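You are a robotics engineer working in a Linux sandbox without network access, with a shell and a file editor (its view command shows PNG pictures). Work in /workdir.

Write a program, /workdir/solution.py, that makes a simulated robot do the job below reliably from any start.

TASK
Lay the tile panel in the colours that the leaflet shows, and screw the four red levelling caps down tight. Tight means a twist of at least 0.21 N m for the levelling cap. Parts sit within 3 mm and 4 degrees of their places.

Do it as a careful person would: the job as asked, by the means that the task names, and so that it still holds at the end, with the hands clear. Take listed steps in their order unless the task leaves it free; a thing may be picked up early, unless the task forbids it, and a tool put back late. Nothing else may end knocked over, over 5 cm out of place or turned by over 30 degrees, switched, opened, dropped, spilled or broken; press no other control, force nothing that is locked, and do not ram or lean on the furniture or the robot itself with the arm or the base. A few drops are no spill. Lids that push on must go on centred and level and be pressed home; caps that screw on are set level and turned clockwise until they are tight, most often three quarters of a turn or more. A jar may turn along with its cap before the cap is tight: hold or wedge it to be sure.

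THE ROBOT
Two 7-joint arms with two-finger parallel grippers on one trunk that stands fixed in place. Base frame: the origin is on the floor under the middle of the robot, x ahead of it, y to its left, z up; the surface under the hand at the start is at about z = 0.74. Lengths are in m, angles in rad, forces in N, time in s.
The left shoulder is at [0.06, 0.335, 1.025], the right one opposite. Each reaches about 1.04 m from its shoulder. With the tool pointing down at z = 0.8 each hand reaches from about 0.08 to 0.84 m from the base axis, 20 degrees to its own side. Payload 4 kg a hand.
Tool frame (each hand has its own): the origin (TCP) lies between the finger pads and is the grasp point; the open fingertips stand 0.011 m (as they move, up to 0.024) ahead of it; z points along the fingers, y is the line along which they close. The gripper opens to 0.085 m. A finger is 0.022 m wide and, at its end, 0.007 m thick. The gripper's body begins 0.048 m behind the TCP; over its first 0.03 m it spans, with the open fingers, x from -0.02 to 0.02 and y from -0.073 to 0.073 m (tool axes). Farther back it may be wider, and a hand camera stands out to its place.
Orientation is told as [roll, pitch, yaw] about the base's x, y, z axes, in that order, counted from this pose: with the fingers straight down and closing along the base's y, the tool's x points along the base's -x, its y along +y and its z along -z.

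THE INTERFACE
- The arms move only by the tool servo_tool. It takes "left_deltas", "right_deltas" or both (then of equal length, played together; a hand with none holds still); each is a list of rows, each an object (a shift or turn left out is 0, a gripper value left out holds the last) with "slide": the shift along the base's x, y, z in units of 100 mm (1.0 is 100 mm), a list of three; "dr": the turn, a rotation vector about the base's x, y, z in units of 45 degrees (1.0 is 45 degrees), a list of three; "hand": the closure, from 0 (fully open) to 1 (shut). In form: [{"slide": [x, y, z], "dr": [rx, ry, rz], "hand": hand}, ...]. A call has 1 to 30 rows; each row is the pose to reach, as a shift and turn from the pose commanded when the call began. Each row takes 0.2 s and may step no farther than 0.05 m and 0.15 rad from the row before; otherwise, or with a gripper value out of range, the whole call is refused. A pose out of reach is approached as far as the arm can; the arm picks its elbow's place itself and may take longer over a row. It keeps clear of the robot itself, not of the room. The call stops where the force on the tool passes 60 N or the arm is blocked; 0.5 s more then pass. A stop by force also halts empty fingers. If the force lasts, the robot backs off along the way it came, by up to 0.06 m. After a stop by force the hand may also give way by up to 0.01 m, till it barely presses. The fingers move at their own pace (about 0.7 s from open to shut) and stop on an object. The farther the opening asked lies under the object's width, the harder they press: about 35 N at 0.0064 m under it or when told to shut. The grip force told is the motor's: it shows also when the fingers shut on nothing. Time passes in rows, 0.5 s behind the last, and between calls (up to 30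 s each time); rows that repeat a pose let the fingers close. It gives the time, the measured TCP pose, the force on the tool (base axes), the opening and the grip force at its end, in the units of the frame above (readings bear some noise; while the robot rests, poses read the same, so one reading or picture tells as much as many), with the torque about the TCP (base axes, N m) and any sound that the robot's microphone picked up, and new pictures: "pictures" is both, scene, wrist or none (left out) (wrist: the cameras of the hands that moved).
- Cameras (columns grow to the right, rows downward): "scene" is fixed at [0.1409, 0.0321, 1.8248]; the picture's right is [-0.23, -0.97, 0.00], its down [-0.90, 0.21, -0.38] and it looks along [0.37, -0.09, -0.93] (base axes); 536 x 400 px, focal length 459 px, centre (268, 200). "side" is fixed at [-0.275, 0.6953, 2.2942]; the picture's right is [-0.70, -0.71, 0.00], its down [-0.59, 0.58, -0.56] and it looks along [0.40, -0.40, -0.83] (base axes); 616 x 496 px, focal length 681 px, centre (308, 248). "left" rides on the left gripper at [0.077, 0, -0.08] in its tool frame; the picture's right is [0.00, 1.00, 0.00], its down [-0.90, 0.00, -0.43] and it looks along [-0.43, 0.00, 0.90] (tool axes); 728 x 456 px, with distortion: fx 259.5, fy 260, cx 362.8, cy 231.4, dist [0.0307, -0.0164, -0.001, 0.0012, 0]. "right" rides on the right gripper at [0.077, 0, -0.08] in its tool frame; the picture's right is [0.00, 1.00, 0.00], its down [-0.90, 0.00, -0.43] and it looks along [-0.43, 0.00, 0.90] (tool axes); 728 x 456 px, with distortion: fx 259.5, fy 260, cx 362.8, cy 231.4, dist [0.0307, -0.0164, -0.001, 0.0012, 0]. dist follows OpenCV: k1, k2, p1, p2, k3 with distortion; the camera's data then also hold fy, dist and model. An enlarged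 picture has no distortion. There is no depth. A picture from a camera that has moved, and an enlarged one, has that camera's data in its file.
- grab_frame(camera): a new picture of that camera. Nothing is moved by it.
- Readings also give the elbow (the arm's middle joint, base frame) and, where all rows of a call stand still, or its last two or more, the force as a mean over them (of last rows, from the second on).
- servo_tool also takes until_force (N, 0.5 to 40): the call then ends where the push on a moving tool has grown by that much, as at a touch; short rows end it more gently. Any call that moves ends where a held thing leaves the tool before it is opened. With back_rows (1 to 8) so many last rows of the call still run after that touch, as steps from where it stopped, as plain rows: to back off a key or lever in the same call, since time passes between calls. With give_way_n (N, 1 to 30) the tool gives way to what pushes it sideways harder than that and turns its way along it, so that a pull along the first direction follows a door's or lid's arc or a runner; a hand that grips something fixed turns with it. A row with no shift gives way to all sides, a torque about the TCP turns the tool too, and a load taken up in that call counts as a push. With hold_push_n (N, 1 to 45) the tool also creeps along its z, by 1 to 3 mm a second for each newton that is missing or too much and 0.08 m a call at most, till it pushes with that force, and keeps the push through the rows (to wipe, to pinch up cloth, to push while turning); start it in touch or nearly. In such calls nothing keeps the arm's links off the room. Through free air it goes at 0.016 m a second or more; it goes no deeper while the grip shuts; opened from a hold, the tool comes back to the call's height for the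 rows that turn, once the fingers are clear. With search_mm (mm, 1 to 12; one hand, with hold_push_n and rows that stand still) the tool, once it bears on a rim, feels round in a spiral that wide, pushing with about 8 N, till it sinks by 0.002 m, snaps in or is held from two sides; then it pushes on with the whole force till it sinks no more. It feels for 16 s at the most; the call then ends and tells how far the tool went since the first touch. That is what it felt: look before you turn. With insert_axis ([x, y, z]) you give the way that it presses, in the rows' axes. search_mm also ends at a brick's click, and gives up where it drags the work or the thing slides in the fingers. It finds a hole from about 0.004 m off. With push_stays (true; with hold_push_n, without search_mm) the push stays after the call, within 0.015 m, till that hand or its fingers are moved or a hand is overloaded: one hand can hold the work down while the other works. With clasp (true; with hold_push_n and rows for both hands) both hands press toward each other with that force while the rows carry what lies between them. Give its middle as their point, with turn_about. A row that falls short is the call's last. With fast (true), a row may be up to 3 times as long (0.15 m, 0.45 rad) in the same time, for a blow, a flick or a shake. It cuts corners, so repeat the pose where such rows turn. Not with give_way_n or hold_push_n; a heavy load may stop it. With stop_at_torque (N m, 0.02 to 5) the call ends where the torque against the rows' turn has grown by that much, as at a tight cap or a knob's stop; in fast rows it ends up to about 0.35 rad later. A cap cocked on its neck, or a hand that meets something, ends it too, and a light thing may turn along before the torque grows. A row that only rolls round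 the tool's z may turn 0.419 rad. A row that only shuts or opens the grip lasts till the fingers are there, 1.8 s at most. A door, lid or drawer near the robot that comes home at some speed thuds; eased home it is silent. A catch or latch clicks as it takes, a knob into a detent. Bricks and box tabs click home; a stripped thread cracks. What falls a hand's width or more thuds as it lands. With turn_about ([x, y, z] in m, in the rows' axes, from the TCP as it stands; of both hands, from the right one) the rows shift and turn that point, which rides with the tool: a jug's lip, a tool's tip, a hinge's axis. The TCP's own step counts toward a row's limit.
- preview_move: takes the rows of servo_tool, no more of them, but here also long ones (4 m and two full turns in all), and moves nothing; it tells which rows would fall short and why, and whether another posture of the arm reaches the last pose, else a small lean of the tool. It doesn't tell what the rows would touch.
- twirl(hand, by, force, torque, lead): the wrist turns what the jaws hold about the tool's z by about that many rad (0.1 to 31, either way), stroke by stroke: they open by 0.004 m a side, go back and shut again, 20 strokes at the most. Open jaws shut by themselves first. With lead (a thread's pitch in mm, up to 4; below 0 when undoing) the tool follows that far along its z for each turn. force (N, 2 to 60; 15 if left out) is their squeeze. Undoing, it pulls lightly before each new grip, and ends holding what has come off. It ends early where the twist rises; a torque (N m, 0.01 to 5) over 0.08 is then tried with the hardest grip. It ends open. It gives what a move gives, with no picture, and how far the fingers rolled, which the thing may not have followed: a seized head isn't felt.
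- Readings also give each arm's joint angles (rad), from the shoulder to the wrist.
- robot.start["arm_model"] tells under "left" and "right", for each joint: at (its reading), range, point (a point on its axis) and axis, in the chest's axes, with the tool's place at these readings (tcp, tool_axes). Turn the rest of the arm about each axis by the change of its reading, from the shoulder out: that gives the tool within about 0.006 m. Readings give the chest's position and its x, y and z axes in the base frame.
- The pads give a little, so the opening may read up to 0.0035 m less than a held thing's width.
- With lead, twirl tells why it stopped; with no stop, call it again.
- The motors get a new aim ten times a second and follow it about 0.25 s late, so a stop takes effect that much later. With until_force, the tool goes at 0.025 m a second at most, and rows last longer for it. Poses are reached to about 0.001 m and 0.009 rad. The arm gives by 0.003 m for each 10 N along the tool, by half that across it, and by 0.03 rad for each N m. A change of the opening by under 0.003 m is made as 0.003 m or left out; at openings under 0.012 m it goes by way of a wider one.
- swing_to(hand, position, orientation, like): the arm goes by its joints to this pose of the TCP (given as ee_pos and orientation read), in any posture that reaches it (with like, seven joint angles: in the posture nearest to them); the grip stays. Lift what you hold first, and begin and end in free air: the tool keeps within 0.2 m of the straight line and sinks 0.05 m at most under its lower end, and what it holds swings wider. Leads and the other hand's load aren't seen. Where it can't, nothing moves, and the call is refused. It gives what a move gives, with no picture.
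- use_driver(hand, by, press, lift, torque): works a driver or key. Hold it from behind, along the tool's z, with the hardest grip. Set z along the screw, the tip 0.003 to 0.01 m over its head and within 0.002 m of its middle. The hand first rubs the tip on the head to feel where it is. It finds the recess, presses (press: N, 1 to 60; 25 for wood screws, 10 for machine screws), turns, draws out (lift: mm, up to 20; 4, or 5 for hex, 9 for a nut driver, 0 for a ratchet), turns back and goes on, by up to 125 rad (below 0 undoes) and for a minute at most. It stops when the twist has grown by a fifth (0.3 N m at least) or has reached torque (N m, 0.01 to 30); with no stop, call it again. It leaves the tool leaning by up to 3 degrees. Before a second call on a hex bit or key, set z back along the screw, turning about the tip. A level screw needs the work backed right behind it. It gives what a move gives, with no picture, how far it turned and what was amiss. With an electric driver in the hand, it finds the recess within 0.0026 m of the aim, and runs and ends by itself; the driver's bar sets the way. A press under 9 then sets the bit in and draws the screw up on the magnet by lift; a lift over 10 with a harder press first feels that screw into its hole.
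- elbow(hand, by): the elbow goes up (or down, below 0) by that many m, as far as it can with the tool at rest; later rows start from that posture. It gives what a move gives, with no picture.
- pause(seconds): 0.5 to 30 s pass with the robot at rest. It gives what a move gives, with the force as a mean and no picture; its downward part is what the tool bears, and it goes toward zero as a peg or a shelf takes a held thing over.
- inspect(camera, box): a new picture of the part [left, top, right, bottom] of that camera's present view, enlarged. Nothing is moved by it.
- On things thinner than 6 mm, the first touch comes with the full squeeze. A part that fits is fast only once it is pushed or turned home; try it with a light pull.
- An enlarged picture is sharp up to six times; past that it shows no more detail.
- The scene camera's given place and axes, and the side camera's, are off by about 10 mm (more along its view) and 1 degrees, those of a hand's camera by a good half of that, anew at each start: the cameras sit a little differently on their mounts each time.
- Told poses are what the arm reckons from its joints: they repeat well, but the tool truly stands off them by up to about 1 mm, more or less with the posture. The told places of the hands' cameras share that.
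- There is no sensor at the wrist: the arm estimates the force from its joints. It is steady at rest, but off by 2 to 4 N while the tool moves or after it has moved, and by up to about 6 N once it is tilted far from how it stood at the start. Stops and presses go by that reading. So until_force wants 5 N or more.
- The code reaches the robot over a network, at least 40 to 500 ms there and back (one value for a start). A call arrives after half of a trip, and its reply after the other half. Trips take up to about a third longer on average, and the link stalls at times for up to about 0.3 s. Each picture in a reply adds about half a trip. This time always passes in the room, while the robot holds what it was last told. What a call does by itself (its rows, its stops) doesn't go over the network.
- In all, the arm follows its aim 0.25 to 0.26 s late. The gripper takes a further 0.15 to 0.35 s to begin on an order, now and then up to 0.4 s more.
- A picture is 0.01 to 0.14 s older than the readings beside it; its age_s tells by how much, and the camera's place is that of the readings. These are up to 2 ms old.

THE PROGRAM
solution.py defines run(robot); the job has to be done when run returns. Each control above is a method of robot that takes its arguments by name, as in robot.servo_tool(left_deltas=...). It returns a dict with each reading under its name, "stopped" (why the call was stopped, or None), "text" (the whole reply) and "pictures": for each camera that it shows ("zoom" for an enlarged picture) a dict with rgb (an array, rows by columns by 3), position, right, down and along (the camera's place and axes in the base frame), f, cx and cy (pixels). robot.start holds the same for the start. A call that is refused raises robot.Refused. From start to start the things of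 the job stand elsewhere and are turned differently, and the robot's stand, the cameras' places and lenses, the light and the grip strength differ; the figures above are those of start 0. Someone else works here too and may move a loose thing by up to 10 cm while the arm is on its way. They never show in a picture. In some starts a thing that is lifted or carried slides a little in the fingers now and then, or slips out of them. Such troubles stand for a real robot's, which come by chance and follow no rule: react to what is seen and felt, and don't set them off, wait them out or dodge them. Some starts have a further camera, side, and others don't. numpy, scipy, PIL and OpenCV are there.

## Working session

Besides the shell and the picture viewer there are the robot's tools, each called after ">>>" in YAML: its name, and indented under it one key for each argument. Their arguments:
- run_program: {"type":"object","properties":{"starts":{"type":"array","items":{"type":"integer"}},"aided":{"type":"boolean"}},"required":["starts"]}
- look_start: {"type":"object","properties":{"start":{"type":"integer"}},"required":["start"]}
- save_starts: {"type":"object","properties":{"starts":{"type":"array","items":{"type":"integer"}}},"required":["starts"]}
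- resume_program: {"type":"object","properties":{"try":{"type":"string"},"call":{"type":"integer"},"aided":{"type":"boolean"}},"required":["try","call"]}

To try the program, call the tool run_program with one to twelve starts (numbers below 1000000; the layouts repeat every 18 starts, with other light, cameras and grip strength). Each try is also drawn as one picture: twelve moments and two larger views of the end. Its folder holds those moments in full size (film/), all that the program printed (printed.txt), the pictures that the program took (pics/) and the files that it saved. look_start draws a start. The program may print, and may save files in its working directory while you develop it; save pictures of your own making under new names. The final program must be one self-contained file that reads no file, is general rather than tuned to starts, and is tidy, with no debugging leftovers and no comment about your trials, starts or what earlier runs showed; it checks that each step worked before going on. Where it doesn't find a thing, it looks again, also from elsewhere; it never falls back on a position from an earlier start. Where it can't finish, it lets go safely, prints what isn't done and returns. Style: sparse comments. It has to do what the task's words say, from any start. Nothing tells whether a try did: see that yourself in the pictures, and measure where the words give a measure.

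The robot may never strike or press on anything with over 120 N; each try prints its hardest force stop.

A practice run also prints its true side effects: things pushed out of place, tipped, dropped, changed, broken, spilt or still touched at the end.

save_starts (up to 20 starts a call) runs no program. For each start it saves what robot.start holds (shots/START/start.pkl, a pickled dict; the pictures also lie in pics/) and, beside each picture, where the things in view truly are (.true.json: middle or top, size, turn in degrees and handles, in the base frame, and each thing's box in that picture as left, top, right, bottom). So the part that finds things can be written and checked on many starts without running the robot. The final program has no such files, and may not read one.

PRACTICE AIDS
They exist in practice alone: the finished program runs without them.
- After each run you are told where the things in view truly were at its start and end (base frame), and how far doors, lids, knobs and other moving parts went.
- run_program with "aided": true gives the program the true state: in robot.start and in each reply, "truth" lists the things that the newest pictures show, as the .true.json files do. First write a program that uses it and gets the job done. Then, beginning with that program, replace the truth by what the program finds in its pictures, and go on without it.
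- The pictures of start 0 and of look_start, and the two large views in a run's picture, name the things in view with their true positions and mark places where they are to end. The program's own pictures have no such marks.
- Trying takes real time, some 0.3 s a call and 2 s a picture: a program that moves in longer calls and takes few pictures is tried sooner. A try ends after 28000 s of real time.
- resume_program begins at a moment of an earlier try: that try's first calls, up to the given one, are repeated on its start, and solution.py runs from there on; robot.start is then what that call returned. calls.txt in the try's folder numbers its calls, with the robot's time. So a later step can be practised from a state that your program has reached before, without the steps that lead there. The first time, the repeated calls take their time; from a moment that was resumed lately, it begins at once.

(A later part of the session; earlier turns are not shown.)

```bash
cd /workdir && ls && wc -l src/*.py && cat build.sh && cat src/a_model.py src/b_vision.py
```

```text
build.sh
dev
pics
runs
shots
solution.py
src
start0
tl.py
tl.txt
v
  200 src/a_model.py
  223 src/b_vision.py
   93 src/c_find.py
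   65 src/d_leaflet.py
  139 src/e_arm.py
  514 src/f_job.py
 1234 total
#!/bin/bash
cd /workdir
cat src/*.py > solution.py
[ "$1" = final ] || cat dev/dbg.py >> solution.py
python3 -c "import ast;ast.parse(open('solution.py').read())" && wc -l solution.py
"""Lay the tile panel that the leaflet shows and screw its four levelling caps down tight."""
import itertools
from collections import Counter, namedtuple

import cv2
import numpy as np
from scipy.optimize import least_squares
from scipy.spatial.transform import Rotation

# Poses are 4 x 4 matrices. A part's origin is the middle of its top, x along its length.
# The board's origin is the middle of the plate's top, x along the batten, y away from it.
TABLE_Z = 0.74
SUPPLY_TOP = 0.009
PLATE_TOP = 0.021
PLATE_HALF = np.array([0.162, 0.108])
BATTEN_Y, BATTEN_WIDTH, BATTEN_TOP = -0.099, 0.018, 0.005
STUD_TOP, SPACER_TOP = 0.026, 0.006
PITCH, LOBE, FREE_TURNS, TORQUE = 0.0015, np.pi / 3, 3.5, 0.3
STUDS = [(0.0, -0.0325), (-0.0725, 0.0175), (0.0725, 0.0175), (0.0, 0.0675)]
SIZES = {'long': (0.14, 0.045, 0.012), 'half': (0.0675, 0.045, 0.012),
         'border': (0.14, 0.02, 0.012), 'cap': (0.033, 0.033, 0.025),
         'board': (0.33, 0.216, PLATE_TOP), 'stud': (0.005, 0.005, STUD_TOP)}
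SEATS = [('long', -0.0725, -0.0575), ('long', 0.0725, -0.0575),
         ('half', -0.10875, -0.0075), ('long', 0.0, -0.0075), ('half', 0.10875, -0.0075),
         ('long', -0.0725, 0.0425), ('long', 0.0725, 0.0425),
         ('border', -0.0725, 0.08), ('border', 0.0725, 0.08)]
SPACERS = [(s * x, y, False) for s in (-1, 1) for x in (0.04, 0.092, 0.128)
           for y in (-0.0825, -0.0325, 0.0175, 0.0675, 0.0925)]
SPACERS += [(s * 0.145, y, True) for s in (-1, 1) for y in (-0.0575, -0.0075, 0.0425, 0.08)]
SPACERS += [(0.0, -0.0575, True), (0.0, 0.0425, True), (-0.0725, -0.0075, True), (0.0725, -0.0075, True)]
TILE_COLOURS = ('green', 'white', 'yellow', 'blue')

# The leaflet's inks as shares of the paper's red, green and blue.
INKS = {'green': (0.56, 0.6, 0.42), 'white': (0.83, 0.81, 0.75), 'yellow': (0.75, 0.58, 0.29), 'blue': (0.29, 0.35, 0.45)}

# Mixes of red, green and blue that are higher on a thing than on what lies around it.
KEYS = {'green': (-0.7, 1.5, -0.4), 'white': (0.0, 0.1, 0.7), 'yellow': (0.7, 0.5, -0.5),
        'blue': (-0.8, 0.0, 1.0), 'red': (0.7, -0.7, 0.0), 'hole': (-0.8, 0.0, 0.0),
        'spacer': (0.25, 0.3, 0.25), 'plate': (-1.2, 0.0, 1.0)}

# The hand's frame is at the tool point, z up the wrist, x away from the camera.
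FULL_OPENING = 0.085
WRIST = 0.31
REACH = 0.728
HAND_OUTLINE = [(-0.1, -0.045, 0.06), (-0.1, 0.045, 0.06), (0, -0.07, 0.04), (0, 0.07, 0.04), (0.05, 0, 0.08)]
LEAFLET_LEAN = 0.36
SQUEEZE = 0.0075
HOVER = 0.038

# The stretch of table between the arms where parts are handed over.
MAP_MIDDLE, MAP_HALF, MAP_STEP = (0.55, 0.0), (0.3, 0.35), 0.003

Solid = namedtuple('Solid', 'points key')


class Stuck(Exception):
    """The job cannot go on."""


class Dropped(Exception):
    """A part has left the fingers."""


def transform(rotation, position):
    pose = np.eye(4)
    pose[:3, :3], pose[:3, 3] = rotation, position
    return pose


def at(x=0.0, y=0.0, z=0.0, yaw=0.0):
    return transform(Rotation.from_euler('z', yaw).as_matrix(), (x, y, z))


def nudge(step):
    return transform(Rotation.from_rotvec(step[3:]).as_matrix(), step[:3])


def step_of(pose):
    return np.r_[pose[:3, 3], Rotation.from_matrix(pose[:3, :3]).as_rotvec()]


def apply(pose, points):
    return np.asarray(points) @ pose[:3, :3].T + pose[:3, 3]


def wrap(angle, period=2 * np.pi):
    return (angle + period / 2) % period - period / 2


def yaw_of(pose):
    return np.arctan2(pose[1, 0] - pose[0, 1], pose[0, 0] + pose[1, 1])


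def tilt_of(pose):
    return np.arccos(np.clip(pose[2, 2], -1, 1))


def levelled(pose):
    return at(*pose[:3, 3], yaw_of(pose))


def apart(a, b):
    return np.linalg.norm(a[:2, 3] - b[:2, 3])


def box(xs, ys, zs):
    return np.array(list(itertools.product(xs, ys, zs)))


def bevelled(xs, ys, depth, bevel):
    inward = np.array([bevel, -bevel])
    return np.vstack([box(xs, ys, (-depth, -bevel)), box(xs + inward, ys + inward, (0,))])


def drum(radius, heights, sides=24):
    turn = np.arange(sides) * 2 * np.pi / sides
    return np.array([(radius * np.cos(a), radius * np.sin(a), z) for a in turn for z in heights])


def moved(solids, pose):
    return [Solid(apply(pose, s.points), s.key) for s in solids]


class Part:
    def __init__(self, colour, shape, pose, share=0.0):
        self.colour, self.shape, self.pose, self.share = colour, shape, pose, share
        self.size = np.array(SIZES[shape])
        self.girth = 0.0245 if shape == 'cap' else self.size[1]

    def __str__(self):
        return 'levelling cap' if self.shape == 'cap' else f'{self.colour} {self.shape} tile'

    def like(self, other):
        return (self.colour, self.shape) == (other.colour, other.shape)

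    def placed(self, pose, share=0.0):
        return Part(self.colour, self.shape, pose, share)

    def within(self, frame):
        return self.placed(frame @ self.pose, self.share)

    def top(self):
        """Points spread over the part's top."""
        return apply(self.pose, box(np.linspace(-0.35, 0.35, 5), (-0.25, 0.25), (0,)) * self.size)

    def overlaps(self, other):
        return max((self.clearance(other.top()) <= 0).mean(), (other.clearance(self.top()) <= 0).mean()) > 0.4

    def cover(self):
        """A solid that hides the part and its rim."""
        xs, ys = np.outer(self.size[:2] / 2 + 0.002, (-1, 1))
        return Solid(apply(self.pose, box(xs, ys, (-self.size[2], 0.001))), None)

    def solids(self):
        if self.shape == 'cap':
            return [Solid(drum(0.0165, (-0.025, -0.023)), 'red'), Solid(drum(0.0121, (-0.017, 0)), 'red'),
                    Solid(drum(0.0022, (0,), 8), 'hole')]
        return [Solid(bevelled(*np.outer(self.size[:2] / 2, (-1, 1)), 0.006, 0.0012), self.colour)]

    def clearance(self, points):
        """How far the points lie from the part's footprint."""
        local = apply(np.linalg.inv(levelled(self.pose)), points)[..., :2]
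        if self.shape == 'cap':
            return np.linalg.norm(local, axis=-1) - self.size[0] / 2
        return np.linalg.norm(np.maximum(abs(local) - self.size[:2] / 2, 0), axis=-1)


def board_solids(laid):
    """The board and the parts on it. A solid without a key only hides what is behind it."""
    x, y = np.outer(PLATE_HALF, (-1, 1))
    solids = [Solid(bevelled(x, (BATTEN_Y, y[1] + 0.0007), 0.009, 0.0012), 'plate'),
              Solid(box(1.02 * x, (y[0], y[0] + BATTEN_WIDTH), (-0.009, BATTEN_TOP)), None)]
    for u, v, across in SPACERS:
        ends = (-0.006, 0.006) if across else (-0.007, 0.007)
        ridge = np.vstack([box(ends, (-0.002, 0.002), (0, 0.003)), box(ends, (-0.0003, 0.0003), (SPACER_TOP,))])
        bare = all(part.clearance([u, v, 0]) > 0.004 for part in laid)
        solids.append(Solid(apply(at(u, v, 0, across * np.pi / 2), ridge), 'spacer' if bare else None))
    for part in laid:
        if part.shape != 'cap':
            solids += moved(part.solids(), part.pose)
    solids += [Solid(drum(0.0025, (0, STUD_TOP), 6) + (u, v, 0), None) for u, v in STUDS]
    solids += [Solid(apply(part.pose, drum(0.018, (-0.025, 0.002), 12)), None) for part in laid if part.shape == 'cap']
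    return solids


def fingertip(width):
    """How far the fingertips stand ahead of the tool point at this opening."""
    return np.interp(width, (0, 0.02, 0.03, 0.045, 0.065, 0.085), (0.0237, 0.024, 0.0235, 0.0218, 0.0177, 0.011))


def gripper_solids(width):
    tip = -fingertip(width)
    shapes = [box((-0.017, 0.02), (-0.05, 0.05), (0.047, 0.07))]
    for side in (-1, 1):
        shapes.append(box((-0.012, 0.012), side * (width / 2 + np.array([-0.001, 0.009])), (tip - 0.001, tip + 0.04)))
        shapes.append(np.vstack([box((-0.015, 0.015), side * (width / 2 + np.array([0.004, 0.018])), (tip + 0.032,)),
                                 box((-0.016, 0.02), side * (width / 4 + np.array([0.005, 0.048])), (0.038, 0.06))]))
    return [Solid(points, None) for points in shapes]


def ramp(value, width):
    return np.clip(value / width + 0.5, 0, 1)


def colour_maps(rgb):
    """How much each pixel of a white-balanced picture looks like each material, 0 to 1."""
    log = np.log(rgb + 2)
    warm, cool = log[..., 0] - log[..., 1], log[..., 2] - log[..., 1]
    bright = rgb.mean(-1)
    lit = ramp(bright - 35, 20)
    wood = ramp(warm - 0.05, 0.04) * ramp(0.33 - warm, 0.1) * ramp(-0.04 - cool, 0.04) * ramp(cool + 0.33, 0.08) * lit
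    level = np.median(bright[wood > 0.5]) if (wood > 0.5).sum() > 100 else 110
    grey = ramp(cool - warm + 0.11, 0.06) * ramp(0.2 + warm - cool, 0.1) * ramp(cool + 0.09, 0.05)
    pale = ramp(bright - min(1.35 * level, 190), 20)
    return {'green': ramp(0.02 - warm, 0.05) * ramp(-0.08 - cool, 0.05) * lit,
            'yellow': ramp(-0.31 - cool, 0.08) * ramp(warm - 0.02, 0.04) * ramp(0.36 - warm, 0.1) * ramp(bright - level, 20),
            'blue': ramp(cool - warm - 0.22, 0.14) * lit,
            'red': ramp(warm - 0.42, 0.2) * ramp(cool + 0.45, 0.1) * ramp(rgb[..., 0] - 50, 30),
            'white': grey * pale, 'plate': grey * (1 - pale) * lit, 'wood': wood}


class View:
    """A hand camera's picture, undistorted and white-balanced, with the hand's pose at that moment."""

    def __init__(self, picture, arm):
        self.arm, self.hand, self.width = arm, arm.measured(), arm.width()
        if arm.mount is None:
            told = transform(np.array([picture[k] for k in ('right', 'down', 'along')]).T, picture['position'])
            arm.mount = np.linalg.inv(self.hand) @ told
        self.focal = np.array([picture['f'], picture.get('fy', picture['f'])])
        self.centre = np.array([picture['cx'], picture['cy']])
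        self.raw = picture['rgb'].astype(np.float32)
        self.shape = self.raw.shape[:2]
        if picture.get('dist') is not None:
            lens = np.array([[self.focal[0], 0, self.centre[0]], [0, self.focal[1], self.centre[1]], [0, 0, 1]])
            maps = cv2.initUndistortRectifyMap(lens, np.array(picture['dist']), None, lens, self.shape[::-1], cv2.CV_32FC1)
            self.raw = cv2.remap(self.raw, *maps, cv2.INTER_CUBIC, borderMode=cv2.BORDER_REPLICATE).clip(0, 255)

    @property
    def rgb(self):
        return self.raw / self.arm.cast

    @property
    def camera(self):
        return self.hand @ self.arm.mount

    def pixels(self, points):
        return points[..., :2] / np.maximum(points[..., 2:], 1e-3) * self.focal + self.centre

    def contour(self, points):
        """The corners of a convex solid's silhouette, in order. All points are in the camera's frame."""
        near = 0.015
        front, back = points[points[:, 2] > near], points[points[:, 2] <= near]
        if len(front) < 2:
            return front[:0]
        cuts = [a + (b - a) * (a[2] - near) / (a[2] - b[2]) for a in front for b in back]
        points = np.vstack([front] + cuts)
        return points[cv2.convexHull(self.pixels(points).astype(np.float32), returnPoints=False).ravel()]

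    def paint(self, solids):
        """A map of which solid shows at each pixel, later ones on top, and each solid's contour."""
        labels = np.full(self.shape, -1, np.int32)
        solids = moved(solids + moved(gripper_solids(self.width), self.hand), np.linalg.inv(self.camera))
        contours = [self.contour(s.points) for s in solids]
        for index, contour in enumerate(contours):
            if len(contour) > 2:
                cv2.fillConvexPoly(labels, np.round(self.pixels(contour) * 4).astype(np.int32), index, shift=2)
        return labels, contours

    def shows(self, points):
        """The share of the points that are in the picture and not behind the gripper."""
        where = self.pixels(apply(np.linalg.inv(self.camera), points)).astype(np.float32)
        return cv2.remap((self.paint([])[0] < 0).astype(np.uint8), where[None], None, cv2.INTER_NEAREST).mean()

    def overhead(self, frame, half, step, hiding=()):
        """The picture laid onto the frame's xy plane (columns along x), and a map of what was in sight."""
        xs, ys = (np.arange(-round(h / step), round(h / step) + 1) * step for h in half)
        grid = np.stack(np.broadcast_arrays(xs, ys[:, None], 0.0), -1)
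        points = apply(np.linalg.inv(self.camera) @ frame, grid)
        where = self.pixels(points).astype(np.float32)
        free = (self.paint(list(hiding))[0] < 0).astype(np.uint8)
        seen = (cv2.remap(free, where, None, cv2.INTER_NEAREST) > 0) & (points[..., 2] > 0.02)
        camera = apply(np.linalg.inv(frame), self.camera[:3, 3])
        seen &= np.linalg.norm(grid - camera, axis=-1) < 2.1 * abs(camera[2])
        return cv2.remap(cv2.GaussianBlur(self.rgb, (0, 0), 0.6), where, None, cv2.INTER_LINEAR) * seen[..., None], seen

    def edges(self, solids, pose, spread, hiding):
        """Match the solids' silhouettes with edges in the picture.

        Returns points on the solids, the planes through the camera in which their edges were seen,
        weights, and how many points should have been in sight.
        """
        labels, contours = self.paint(moved(solids, pose) + list(hiding))
        rows = []
        for index, (solid, contour) in enumerate(zip(solids, contours)):
            if solid.key is None or len(contour) < 3:
                continue
            for a, b in zip(contour, np.roll(contour, -1, 0)):
                run = np.diff(self.pixels(np.array([a, b])), axis=0)[0]
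                if np.hypot(*run) > 2:
                    count = int(np.clip(np.linalg.norm(b - a) / 0.003, 1, 80))
                    rows += [(*(a + (b - a) * (k + 0.5) / count), *run / np.hypot(*run), index, count) for k in range(count)]
        rows = np.array(rows).reshape(-1, 7)
        where = self.pixels(rows[:, :3])
        inside = np.all((where > 8) & (where < np.array(self.shape[::-1]) - 9), axis=1)
        rows, where = rows[inside], where[inside]
        outward, owner = rows[:, [4, 3]] * (1, -1), rows[:, 5].astype(int)
        keys = np.array([s.key or '' for s in solids] + [''] * (len(contours) - len(solids) + 1))
        clear = np.ones(len(rows), bool)
        for offset in (-1.5, 2, 4):
            other = labels[tuple(np.round(where + offset * outward).astype(int).T[::-1])]
            clear &= (other <= owner) & ((offset < 0) | (keys[other] != 'red') | (keys[owner] != 'red'))
        rows, where, outward, owner = rows[clear], where[clear], outward[clear], owner[clear]
        if not len(rows):
            return np.zeros((0, 3)), np.zeros((0, 3)), np.zeros(0), 0

        window = np.maximum(spread * self.focal[0] / rows[:, 2], 0.8)
        offsets = np.arange(-2 * int(2.5 * window.max() + 4), 2 * int(2.5 * window.max() + 4) + 1) / 2
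        line = where[:, None] + outward[:, None] * offsets[:, None]
        rgb = self.rgb
        profile = sum(cv2.remap(rgb, (line + k * rows[:, None, 3:5]).astype(np.float32), None, cv2.INTER_LINEAR,
                                borderMode=cv2.BORDER_REPLICATE) for k in (-0.8, 0, 0.8)) / 3
        signal = np.einsum('ijk,ik->ij', profile, np.array([KEYS[k] for k in keys[owner]]))
        fall = -2 * np.gradient(cv2.GaussianBlur(signal, (9, 1), 1.3), axis=1)
        peaks = (fall > np.roll(fall, 1, 1)) & (fall >= np.roll(fall, -1, 1))
        best = np.argmax((fall * peaks * np.exp(-0.5 * (offsets / window[:, None]) ** 2))[:, 1:-1], axis=1) + 1
        before, peak, after = (fall[np.arange(len(best)), best + k] for k in (-1, 0, 1))
        shift = offsets[best] + 0.25 * (before - after) / np.minimum(before - 2 * peak + after, -1e-6)
        found = (peak > 3) & (abs(shift) < 2.5 * window)

        rays = np.c_[(where + outward * shift[:, None] - self.centre) / self.focal, np.ones(len(rows))]
        planes = np.cross(rays, np.c_[rows[:, 3:5], np.zeros(len(rows))])
        planes /= np.linalg.norm(planes, axis=1)[:, None]
        weights = np.minimum(peak / 10, 1) / np.sqrt(rows[:, 6]) * np.minimum(0.15 / rows[:, 2], 1) ** 2
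        points = apply(np.linalg.inv(pose) @ self.camera, rows[:, :3])
        return points[found], planes[found], weights[found], len(rows)

    def fit(self, solids, guess, slack, spread=0.002, hiding=()):
        """Refine a pose, given its slack (x, y, z, roll, pitch, yaw). Returns it with the share of edges that agree."""
        step, stiffness = np.zeros(6), np.diag((0.0005 / np.array(slack)) ** 2)
        into_camera = np.linalg.inv(self.camera) @ guess
        for spread in np.geomspace(spread, 0.0005, 5):
            points, planes, weights, expected = self.edges(solids, guess @ nudge(step), spread, hiding)
            if len(points) < 8:
                return guess, 0.0
            for _ in range(4):
                pose = into_camera @ nudge(step)
                miss = np.sum(apply(pose, points) * planes, axis=1)
                normals = planes @ pose[:3, :3]
                slope = np.c_[normals, np.cross(points, normals)]
                weighted = slope.T * weights / (1 + (miss / spread) ** 2)
                change = np.linalg.solve(weighted @ slope + stiffness, -weighted @ miss - stiffness @ step)
                step = step_of(nudge(step) @ nudge(change))
        placed = apply(into_camera @ nudge(step), points)
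        miss = np.sum(placed * planes, axis=1) / np.maximum(0.0008, 1.1 * placed[:, 2] / self.focal[0])
        return guess @ nudge(step), np.exp(-miss ** 2).sum() / expected


def best_match(picture, pattern, yaws):
    """Where and at which yaw a pattern correlates best: score, offset from the middle in pixels, yaw."""
    size = int(np.hypot(*pattern.shape[:2])) | 1
    middle = (np.array(pattern.shape[1::-1]) - 1) / 2
    best = (-np.inf, None, None)
    for yaw in yaws:
        turn = cv2.getRotationMatrix2D(tuple(middle), -np.degrees(yaw), 1)
        turn[:, 2] += size // 2 - middle
        scores = cv2.matchTemplate(picture, cv2.warpAffine(pattern, turn, (size, size)), cv2.TM_CCORR)
        _, score, _, corner = cv2.minMaxLoc(scores)
        if score > best[0]:
            best = (score, corner - (np.array(scores.shape[::-1]) - 1) / 2, yaw)
    return best


def board_pattern(laid, step):
    """The board from above in three layers: plate, spacers, laid tiles."""
    half = PLATE_HALF + 0.015
    xs, ys = (np.arange(-round(h / step), round(h / step) + 1) * step for h in half)
    grid = np.stack(np.broadcast_arrays(xs, ys[:, None], 0.0), -1)
    plate = (abs(xs) < PLATE_HALF[0]) & ((ys > BATTEN_Y + BATTEN_WIDTH / 2) & (ys < PLATE_HALF[1]))[:, None]
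    tiles = sum((part.clearance(grid) <= 0 for part in laid), np.zeros(plate.shape)) > 0
    spacers = np.zeros(plate.shape)
    for u, v, across in SPACERS:
        reach = (0.0025, 0.006) if across else (0.007, 0.0025)
        spacers += np.exp(-((grid[..., 0] - u) / reach[0]) ** 2 - ((grid[..., 1] - v) / reach[1]) ** 2)
    layers = [np.where(plate & ~tiles, 1.0, -1.0), 40 * spacers * ~tiles, 2.0 * tiles]
    return (np.dstack(layers) / plate.size).astype(np.float32)


def find_board(view, around, radius, laid, hiding=()):
    """The board's rough pose within the radius around a pose at the plate's height."""
    pose = at(*around[:3, 3])
    for step, reach, yaws in ((0.003, radius, np.arange(0, 360, 3)), (0.0012, 0.01, np.arange(-3, 3.1, 0.5))):
        half = np.linalg.norm(PLATE_HALF + 0.02) + reach
        rgb, seen = view.overhead(pose @ at(z=0.003), (half, half), step, hiding)
        maps = colour_maps(rgb)
        grey = rgb.min(-1)
        ground = cv2.morphologyEx(grey, cv2.MORPH_OPEN, np.ones((int(0.012 / step) | 1,) * 2, np.uint8))
        specks = np.clip((grey - ground) / (ground + 20) * 2, 0, 1) * (ground > 25)
        tiles = np.clip(sum(maps[colour] for colour in TILE_COLOURS), 0, 1)
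        layers = np.dstack([2 * maps['plate'] - 1, specks, 2 * tiles - 1]) * seen[..., None]
        _, offset, yaw = best_match(layers.astype(np.float32), board_pattern(laid, step), np.radians(yaws))
        pose = pose @ at(*offset * step, 0, yaw)
    return pose


def calibrate(views, poses):
    """The camera's true place on the hand and the board's pose, from several views of the board."""
    solids = board_solids([])
    matches = [view.edges(solids, pose, 0.0005, ()) for view, pose in zip(views, poses)]
    start = levelled(poses[0])

    def unpack(x):
        return views[0].arm.mount @ nudge(x[:6]), start @ at(*x[6:])

    def misses(x):
        mount, board = unpack(x)
        found = [np.sum(apply(np.linalg.inv(view.hand @ mount) @ board, points) * planes, axis=1) * np.sqrt(weights)
                 for view, (points, planes, weights, _) in zip(views, matches)]
        return np.concatenate(found)

    return unpack(least_squares(misses, np.zeros(10), loss='soft_l1', f_scale=0.0002, x_scale=0.01).x)
```

```bash
cd /workdir && cat src/c_find.py src/d_leaflet.py
```

```text
def along_sight(view, pose, z):
    """The pose slid along the camera's line of sight to the given height."""
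    camera = view.camera[:3, 3]
    return transform(pose[:3, :3], camera + (pose[:3, 3] - camera) * (z - camera[2]) / (pose[2, 3] - camera[2]))


def fit_part(view, part, levels):
    """Fit a part near its rough pose: flat on one of the levels if that explains the picture, else tilted."""
    solids, is_cap = part.solids(), part.shape == 'cap'
    spin = 1e-4 if is_cap else 0.1
    to_middle = at(z=-part.size[2] / 2 * is_cap)
    fits = []
    for level in levels:
        top = level + part.size[2]
        guess = along_sight(view, part.pose @ to_middle, top + to_middle[2, 3]) @ np.linalg.inv(to_middle)
        fits.append(part.placed(*view.fit(solids, guess, (0.01, 0.01, 1e-4, 5e-4, 5e-4, spin), 0.004)))
    flat = max(fits, key=lambda fit: fit.share)
    if flat.share > (0.72 if is_cap else 0.85):
        return flat
    leans = [(0, 0)] + is_cap * [(0.5 * np.cos(a), 0.5 * np.sin(a)) for a in np.arange(6) * np.pi / 3]
    for lean in leans:
        pose = flat.pose @ to_middle @ nudge([0, 0, 0, *lean, 0]) @ np.linalg.inv(to_middle)
        for spread in (0.004, 0.0015):
            pose, share = view.fit(solids, pose, (0.01, 0.01, 0.005, 0.2, 0.2, spin), spread)
        fits.append(part.placed(pose, share - 0.12))
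    return max(fits, key=lambda fit: fit.share)


def fit_held(view, part):
    """Fit a part between the fingers, in the hand's frame. It may have slid along the pads or swung about them."""
    solids, is_cap = part.solids(), part.shape == 'cap'
    start = view.hand @ part.pose
    fits = [view.fit(solids, start @ at(x), (0.01, 0.001, 1e-4, 1e-4, 5e-4, 0.002), 0.002) for x in (0, -0.005, 0.005)]
    if max(share for _, share in fits) < (0.6 if is_cap else 0.8):
        for x, z, pitch in itertools.product((0, -0.012, 0.012), (0, -0.004), (0, -0.15, 0.15)):
            pose = start @ nudge([x, 0, z, 0, pitch, 0])
            for spread in (0.004, 0.0015):
                pose, share = view.fit(solids, pose, (0.01, 0.0005, 0.003, 1e-4, 0.1, 0.002), spread)
            fits.append((pose, share - 0.1))
    pose, share = max(fits, key=lambda fit: fit[1])
    return part.placed(np.linalg.inv(view.hand) @ pose, share)


def match_part(part, layer, step):
    """A part's rough pose in an overhead colour layer that is centred on part.pose, or None."""
    half = part.size[:2] / 2
    xs, ys = (np.arange(-round(h / step), round(h / step) + 1) * step for h in half + 0.008)
    if part.shape == 'cap':
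        bump = np.exp(-(xs ** 2 + ys[:, None] ** 2) / 0.013 ** 2)
        score, offset, _ = best_match(layer, (bump / bump.sum()).astype(np.float32), [0])
        return part.placed(part.pose @ at(*offset * step, half[0] * 0.7)) if score > 0.3 else None
    outside = np.maximum(abs(xs) - half[0], abs(ys[:, None]) - half[1])
    inner, ring = outside < 0, outside > 0.001
    pattern = (inner / inner.sum() - ring / ring.sum()).astype(np.float32)
    score, offset, yaw = best_match(layer, pattern, np.radians(np.arange(0, 180, 3)))
    return part.placed(part.pose @ at(*offset * step, 0, yaw)) if score > 1.1 else None


def find_parts(view, levels, laid):
    """The tiles and caps that lie about in a picture on one of the levels, apart from those that are laid."""
    height = view.camera[2, 3] - levels[0]
    step, half = height / 220, min(0.45, 1.6 * height)
    frame = at(*view.camera[:2, 3], np.mean(levels) + 0.014, yaw_of(view.hand))
    rgb, in_sight = view.overhead(frame, (half, half), step)
    maps, margin, parts = colour_maps(rgb), int(0.1 / step), []
    for colour in TILE_COLOURS + ('red',):
        known = [part.cover() for part in laid if part.colour == colour]
        seen = view.overhead(frame, (half, half), step, known)[1] if known else in_sight
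        mask = ((maps[colour] > 0.5) & seen).astype(np.uint8)
        mask = cv2.morphologyEx(mask, cv2.MORPH_OPEN, np.ones((int(0.009 / step) | 1,) * 2))
        count, labels, stats, _ = cv2.connectedComponentsWithStats(mask)
        for index in range(1, count):
            left, top, wide, high, area = stats[index]
            if not 0.0005 < area * step ** 2 < 0.025:
                continue
            own = cv2.dilate((labels == index).astype(np.uint8), np.ones((5, 5))) > 0
            layer = np.pad((2 * maps[colour] * own - 1) * seen, margin).astype(np.float32)
            layer = layer[top:top + high + 2 * margin, left:left + wide + 2 * margin]
            middle = frame @ at(*(np.array([left + (wide - 1) / 2, top + (high - 1) / 2]) - (len(seen) - 1) / 2) * step)
            xs, ys = ((np.arange(n) - (n - 1) / 2) * step for n in layer.shape[::-1])
            grid = apply(middle, np.stack(np.broadcast_arrays(xs, ys[:, None], 0.0), -1))
            for shape in {'red': ['cap'], 'blue': ['border'], 'yellow': ['long']}.get(colour, ['long', 'half']):
                while (layer > 0).sum() * step ** 2 > 0.55 * SIZES[shape][0] * SIZES[shape][1]:
                    part = match_part(Part(colour, shape, middle), layer, step)
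                    if part is None:
                        break
                    ends = apply(part.pose, box((-1, 1), (0,), (0,)) * (part.size[0] / 2 + 0.008))
                    layer[part.clearance(grid) < 0.008] = -1
                    if view.shows(ends) == 1 and np.linalg.norm(ends - view.camera[:3, 3], axis=1).max() < 1.6 * height:
                        parts.append(fit_part(view, part, levels))
    return [part for part in parts if part.share > 0.5]


def cap_dots(rgb):
    """The middles of the red dots in a picture that is balanced on the paper."""
    log = np.log(cv2.GaussianBlur(rgb, (0, 0), 1.0) + 0.02)
    red = (log[..., 0] - log[..., 1] > 0.5) & (log[..., 2] - log[..., 1] > -0.35)
    _, _, stats, middles = cv2.connectedComponentsWithStats(red.astype(np.uint8))
    return middles[(stats[:, 4] >= 6) & (stats[:, 4] < 600)]


def read_pattern(picture):
    """The seats' colours in the leaflet's view of the finished panel, or None. Its four caps give the scale."""
    rgb = picture['rgb'].astype(np.float32)
    grey = rgb.min(-1)
    rgb /= np.median(rgb[grey > np.percentile(grey, 92)], axis=0)
    dots = cap_dots(rgb)[:40]
    spots = np.array([[(u + a * SIZES[shape][0], v + b * SIZES[shape][1], 1) for a in np.linspace(-0.35, 0.35, 6)
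                       for b in (-0.2, 0, 0.2)] for shape, u, v in SEATS])
    inks = np.log(np.array([INKS[colour] for colour in TILE_COLOURS]) + 0.02)
    best, colours = 0.85, None
    for (near, far), (one, other) in itertools.permutations(itertools.combinations(dots, 2), 2):
        across, along = far - near, other - one
        if np.linalg.norm(near + far - one - other) > 0.15 * np.linalg.norm(across) or not 1 < np.hypot(*along) / np.hypot(*across) < 3:
            continue
        if along[0] * across[1] > along[1] * across[0]:
            one, other = other, one
        for corners in ([near, one, other, far], [far, other, one, near]):
            where = spots @ np.linalg.lstsq(np.c_[STUDS, np.ones(4)], np.array(corners), rcond=None)[0]
            seen = np.log(cv2.remap(rgb, where.astype(np.float32), None, cv2.INTER_LINEAR) + 0.02)
            off = seen[:, :, None] - inks
            off -= 0.6 * off.mean(-1, keepdims=True)
            votes = (np.linalg.norm(off, axis=-1) < 0.2).mean(1)
            read = [TILE_COLOURS[k] for k in votes.argmax(1)]
            borders = all((colour == 'blue') == (shape == 'border') for colour, (shape, _, _) in zip(read, SEATS))
            if borders and votes.max(1).min() > 0.6 and votes.max(1).mean() > best:
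                best, colours = votes.max(1).mean(), read
    return colours


def find_leaflet(view, board):
    """The outline of the table that the leaflet covers from this view, or None. Its near side is the leaflet's foot."""
    step, frame = 0.004, at(board[0, 3] + 0.25, board[1, 3], board[2, 3] - PLATE_TOP)
    rgb, seen = view.overhead(frame, (0.3, 0.5), step)
    white = (colour_maps(rgb)['white'] > 0.5).astype(np.uint8)
    contours, _ = cv2.findContours(cv2.morphologyEx(white, cv2.MORPH_OPEN, np.ones((2, 2))), cv2.RETR_EXTERNAL, cv2.CHAIN_APPROX_SIMPLE)
    sheet = max(contours, key=cv2.contourArea, default=None)
    if sheet is None or cv2.contourArea(sheet) * step ** 2 < 0.03:
        return None
    solid = cv2.morphologyEx(cv2.fillPoly(np.zeros_like(white), [sheet], 1), cv2.MORPH_OPEN, np.ones((15, 15)))
    outline = cv2.convexHull(cv2.findNonZero(solid))[:, 0]
    return ((outline - (np.array(seen.shape[::-1]) - 1) / 2) * step + frame[:2, 3]).astype(np.float32)


def bare_table(views, frame, half, step):
    """A map of where the pictures show plain wood with no edge across it."""
    plain, rough = False, False
    for view in views:
        rgb, seen = view.overhead(frame, half, step)
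        rgb = cv2.medianBlur(rgb.clip(0, 255).astype(np.uint8), 7).astype(np.float32)
        log = np.log(rgb + 5)
        contrast = cv2.morphologyEx(np.dstack([log.mean(-1), 3 * (log[..., 0] - log[..., 1])]), cv2.MORPH_GRADIENT, np.ones((3, 3)))
        good = (colour_maps(rgb)['wood'] > 0.3) & (contrast.max(-1) < 0.1)
        seen = cv2.erode(seen.astype(np.uint8), np.ones((7, 7))) > 0
        plain, rough = plain | (seen & good), rough | (seen & ~good)
    return plain & ~rough
```

```bash
cd /workdir && cat src/e_arm.py
```

```text
def raised(pose, by):
    return at(z=by) @ pose


def lean_of(pose):
    return Rotation.from_matrix((pose @ at(yaw=-yaw_of(pose)))[:3, :3]).as_rotvec()


def leaning(pose, lean):
    return transform(Rotation.from_rotvec(lean).as_matrix() @ pose[:3, :3], pose[:3, 3])


def steps(start, end, stride=0.04, turn=None):
    """Poses from start to end that are no more than one row apart."""
    turn = wrap(yaw_of(end) - yaw_of(start)) if turn is None else turn
    shift, lean = (end - start)[:3, 3], lean_of(end) - lean_of(start)
    count = int(max(np.linalg.norm(shift) / stride, np.hypot(turn, np.linalg.norm(lean)) / 0.135)) + 1
    return [leaning(at(*start[:3, 3] + shift * k, yaw_of(start) + turn * k), lean_of(start) + lean * k)
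            for k in np.arange(1, count + 1) / count]


class Arm:
    def __init__(self, robot, name):
        self.robot, self.name, self.side = robot, name, 1 if name == 'left' else -1
        self.reading = robot.start
        self.shoulder = robot.start['chest position'] + np.dot((0.06, 0.335 * self.side, 0), robot.start['chest axes'])
        self.aim, self.held, self.leaflet = self.measured(), None, None
        self.mount, self.cast = None, np.float32((1.04, 1, 0.93))

    def call(self, tool, **arguments):
        self.reading = getattr(self.robot, tool)(**arguments)
        return self.reading['stopped']

    def measured(self):
        rotation = Rotation.from_euler('xyz', self.reading[f'{self.name}_orientation'])
        return transform(rotation.as_matrix(), self.reading[f'{self.name}_ee_pos'])

    def width(self):
        return self.reading[f'{self.name}_gripper_width']

    def roll(self):
        return self.reading[f'{self.name}_joint angles'][6]

    def bearing(self, pose):
        return np.arctan2(*(pose[:3, 3] - self.shoulder)[1::-1])

    def roll_at(self, pose):
        """About where the last joint will stand at a pose."""
        turn = yaw_of(pose) - yaw_of(self.aim) - self.bearing(pose) + self.bearing(self.aim)
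        return wrap(self.roll() - self.side * turn)

    def rolled(self, position, roll):
        """The upright pose at which the last joint will stand at about this angle."""
        return at(*position, self.side * (self.roll_at(at(*position)) - roll))

    def stretch(self, pose):
        return np.linalg.norm(apply(pose, (0, 0, WRIST)) - self.shoulder)

    def room(self, pose):
        """How far the hand stays from the leaflet."""
        if self.leaflet is None:
            return 1.0
        points = apply(pose, HAND_OUTLINE)
        points[:, 0] -= LEAFLET_LEAN * (points[:, 2] - TABLE_Z)
        return min(-cv2.pointPolygonTest(self.leaflet, tuple(point[:2]), True) for point in points)

    def eased(self, pose):
        """The pose, leant toward the shoulder as far as it takes to reach it."""
        bearing = self.bearing(pose)
        return leaning(pose, max(self.stretch(pose) - REACH, 0) / WRIST * np.array([np.sin(bearing), -np.cos(bearing), 0]))

    def follow(self, path, opening=None, **options):
        """Run through the poses. Returns why the hand stopped short, or None."""
        for first in range(0, len(path), 30):
            rows = [{'slide': ((pose - self.aim)[:3, 3] * 10).tolist(),
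                     'dr': (Rotation.from_matrix(pose[:3, :3] @ self.aim[:3, :3].T).as_rotvec() * 4 / np.pi).tolist()}
                    for pose in path[first:first + 30]]
            if opening is not None:
                rows[0]['hand'] = float(np.clip(1 - opening / FULL_OPENING, 0, 1))
            stopped = self.call('servo_tool', **{f'{self.name}_deltas': rows}, **options)
            stopped = stopped or next((key for key in self.reading if 'out of reach' in key), None)
            self.aim = self.measured() if stopped else path[first + len(rows) - 1]
            if self.held and (self.width() < self.held.girth - 0.005 or 'left the' in (stopped or '')):
                raise Dropped(self)
            if stopped:
                return stopped
        return None

    def move(self, goal, opening=None):
        """Go through free air, round the leaflet and within the last joint's range."""
        turn = self.bearing(goal) - self.bearing(self.aim) - self.side * (self.roll_at(goal) - self.roll())
        way = steps(self.aim, goal, turn=turn)
        margin = min(0.025, self.room(self.aim), self.room(goal))
        path = [self.aim]
        for pose in way:
            for _ in range(20):
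                if self.room(pose) < margin - 0.001:
                    pose = at(x=-0.008) @ pose
            path += steps(path[-1], self.eased(pose), 0.048)
        stopped = self.follow(path[1:] + path[-1:], opening)
        off = step_of(np.linalg.inv(self.aim) @ self.measured())
        self.aim = self.aim @ nudge(off if np.linalg.norm(off[:3]) > 0.0025 else 0.25 * off)
        return stopped

    def look(self, goal=None, opening=None):
        if goal is not None:
            self.move(goal, opening)
        return View(self.robot.grab_frame(camera=self.name)['pictures'][self.name], self)

    def grip(self, opening):
        self.follow([self.aim], opening)

    def lift(self, z):
        if z > self.aim[2, 3]:
            self.move(raised(self.aim, z - self.aim[2, 3]))

    def lower(self, goal, early):
        """Go down gently till the hand touches. A stop more than `early` above the goal is tried again."""
        for _ in range(3):
            start = self.aim
            if not self.follow(steps(start, goal, 0.0016), until_force=6):
                break
            self.aim = min(steps(start, goal, 0.0002), key=lambda pose: abs(pose[2, 3] - self.aim[2, 3]))
            if self.aim[2, 3] - goal[2, 3] < early or start[2, 3] - self.aim[2, 3] < 0.002:
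                break
        return self.measured()[2, 3] - goal[2, 3]

    def spin(self, axis, angle, pitch, **options):
        """Turn about the upright through a point, rising by the pitch with each turn to the left."""
        centred = np.linalg.norm(self.aim[:2, 3] - axis[:2]) < 1e-4 and tilt_of(self.aim) < 1e-3
        turns = np.linspace(0, angle, int(abs(angle) / (0.4 if centred else 0.14)) + 2)[1:]
        return self.follow([at(*axis[:2], pitch * turn / (2 * np.pi), turn) @ at(*-axis[:2]) @ self.aim for turn in turns], **options)

    def park(self):
        spot = (0.38, 0.5 * self.side, 1.0)
        if np.linalg.norm(self.aim[:3, 3] - spot) > 0.01:
            self.move(self.rolled(spot, np.clip(self.roll(), -2, 2)))
```

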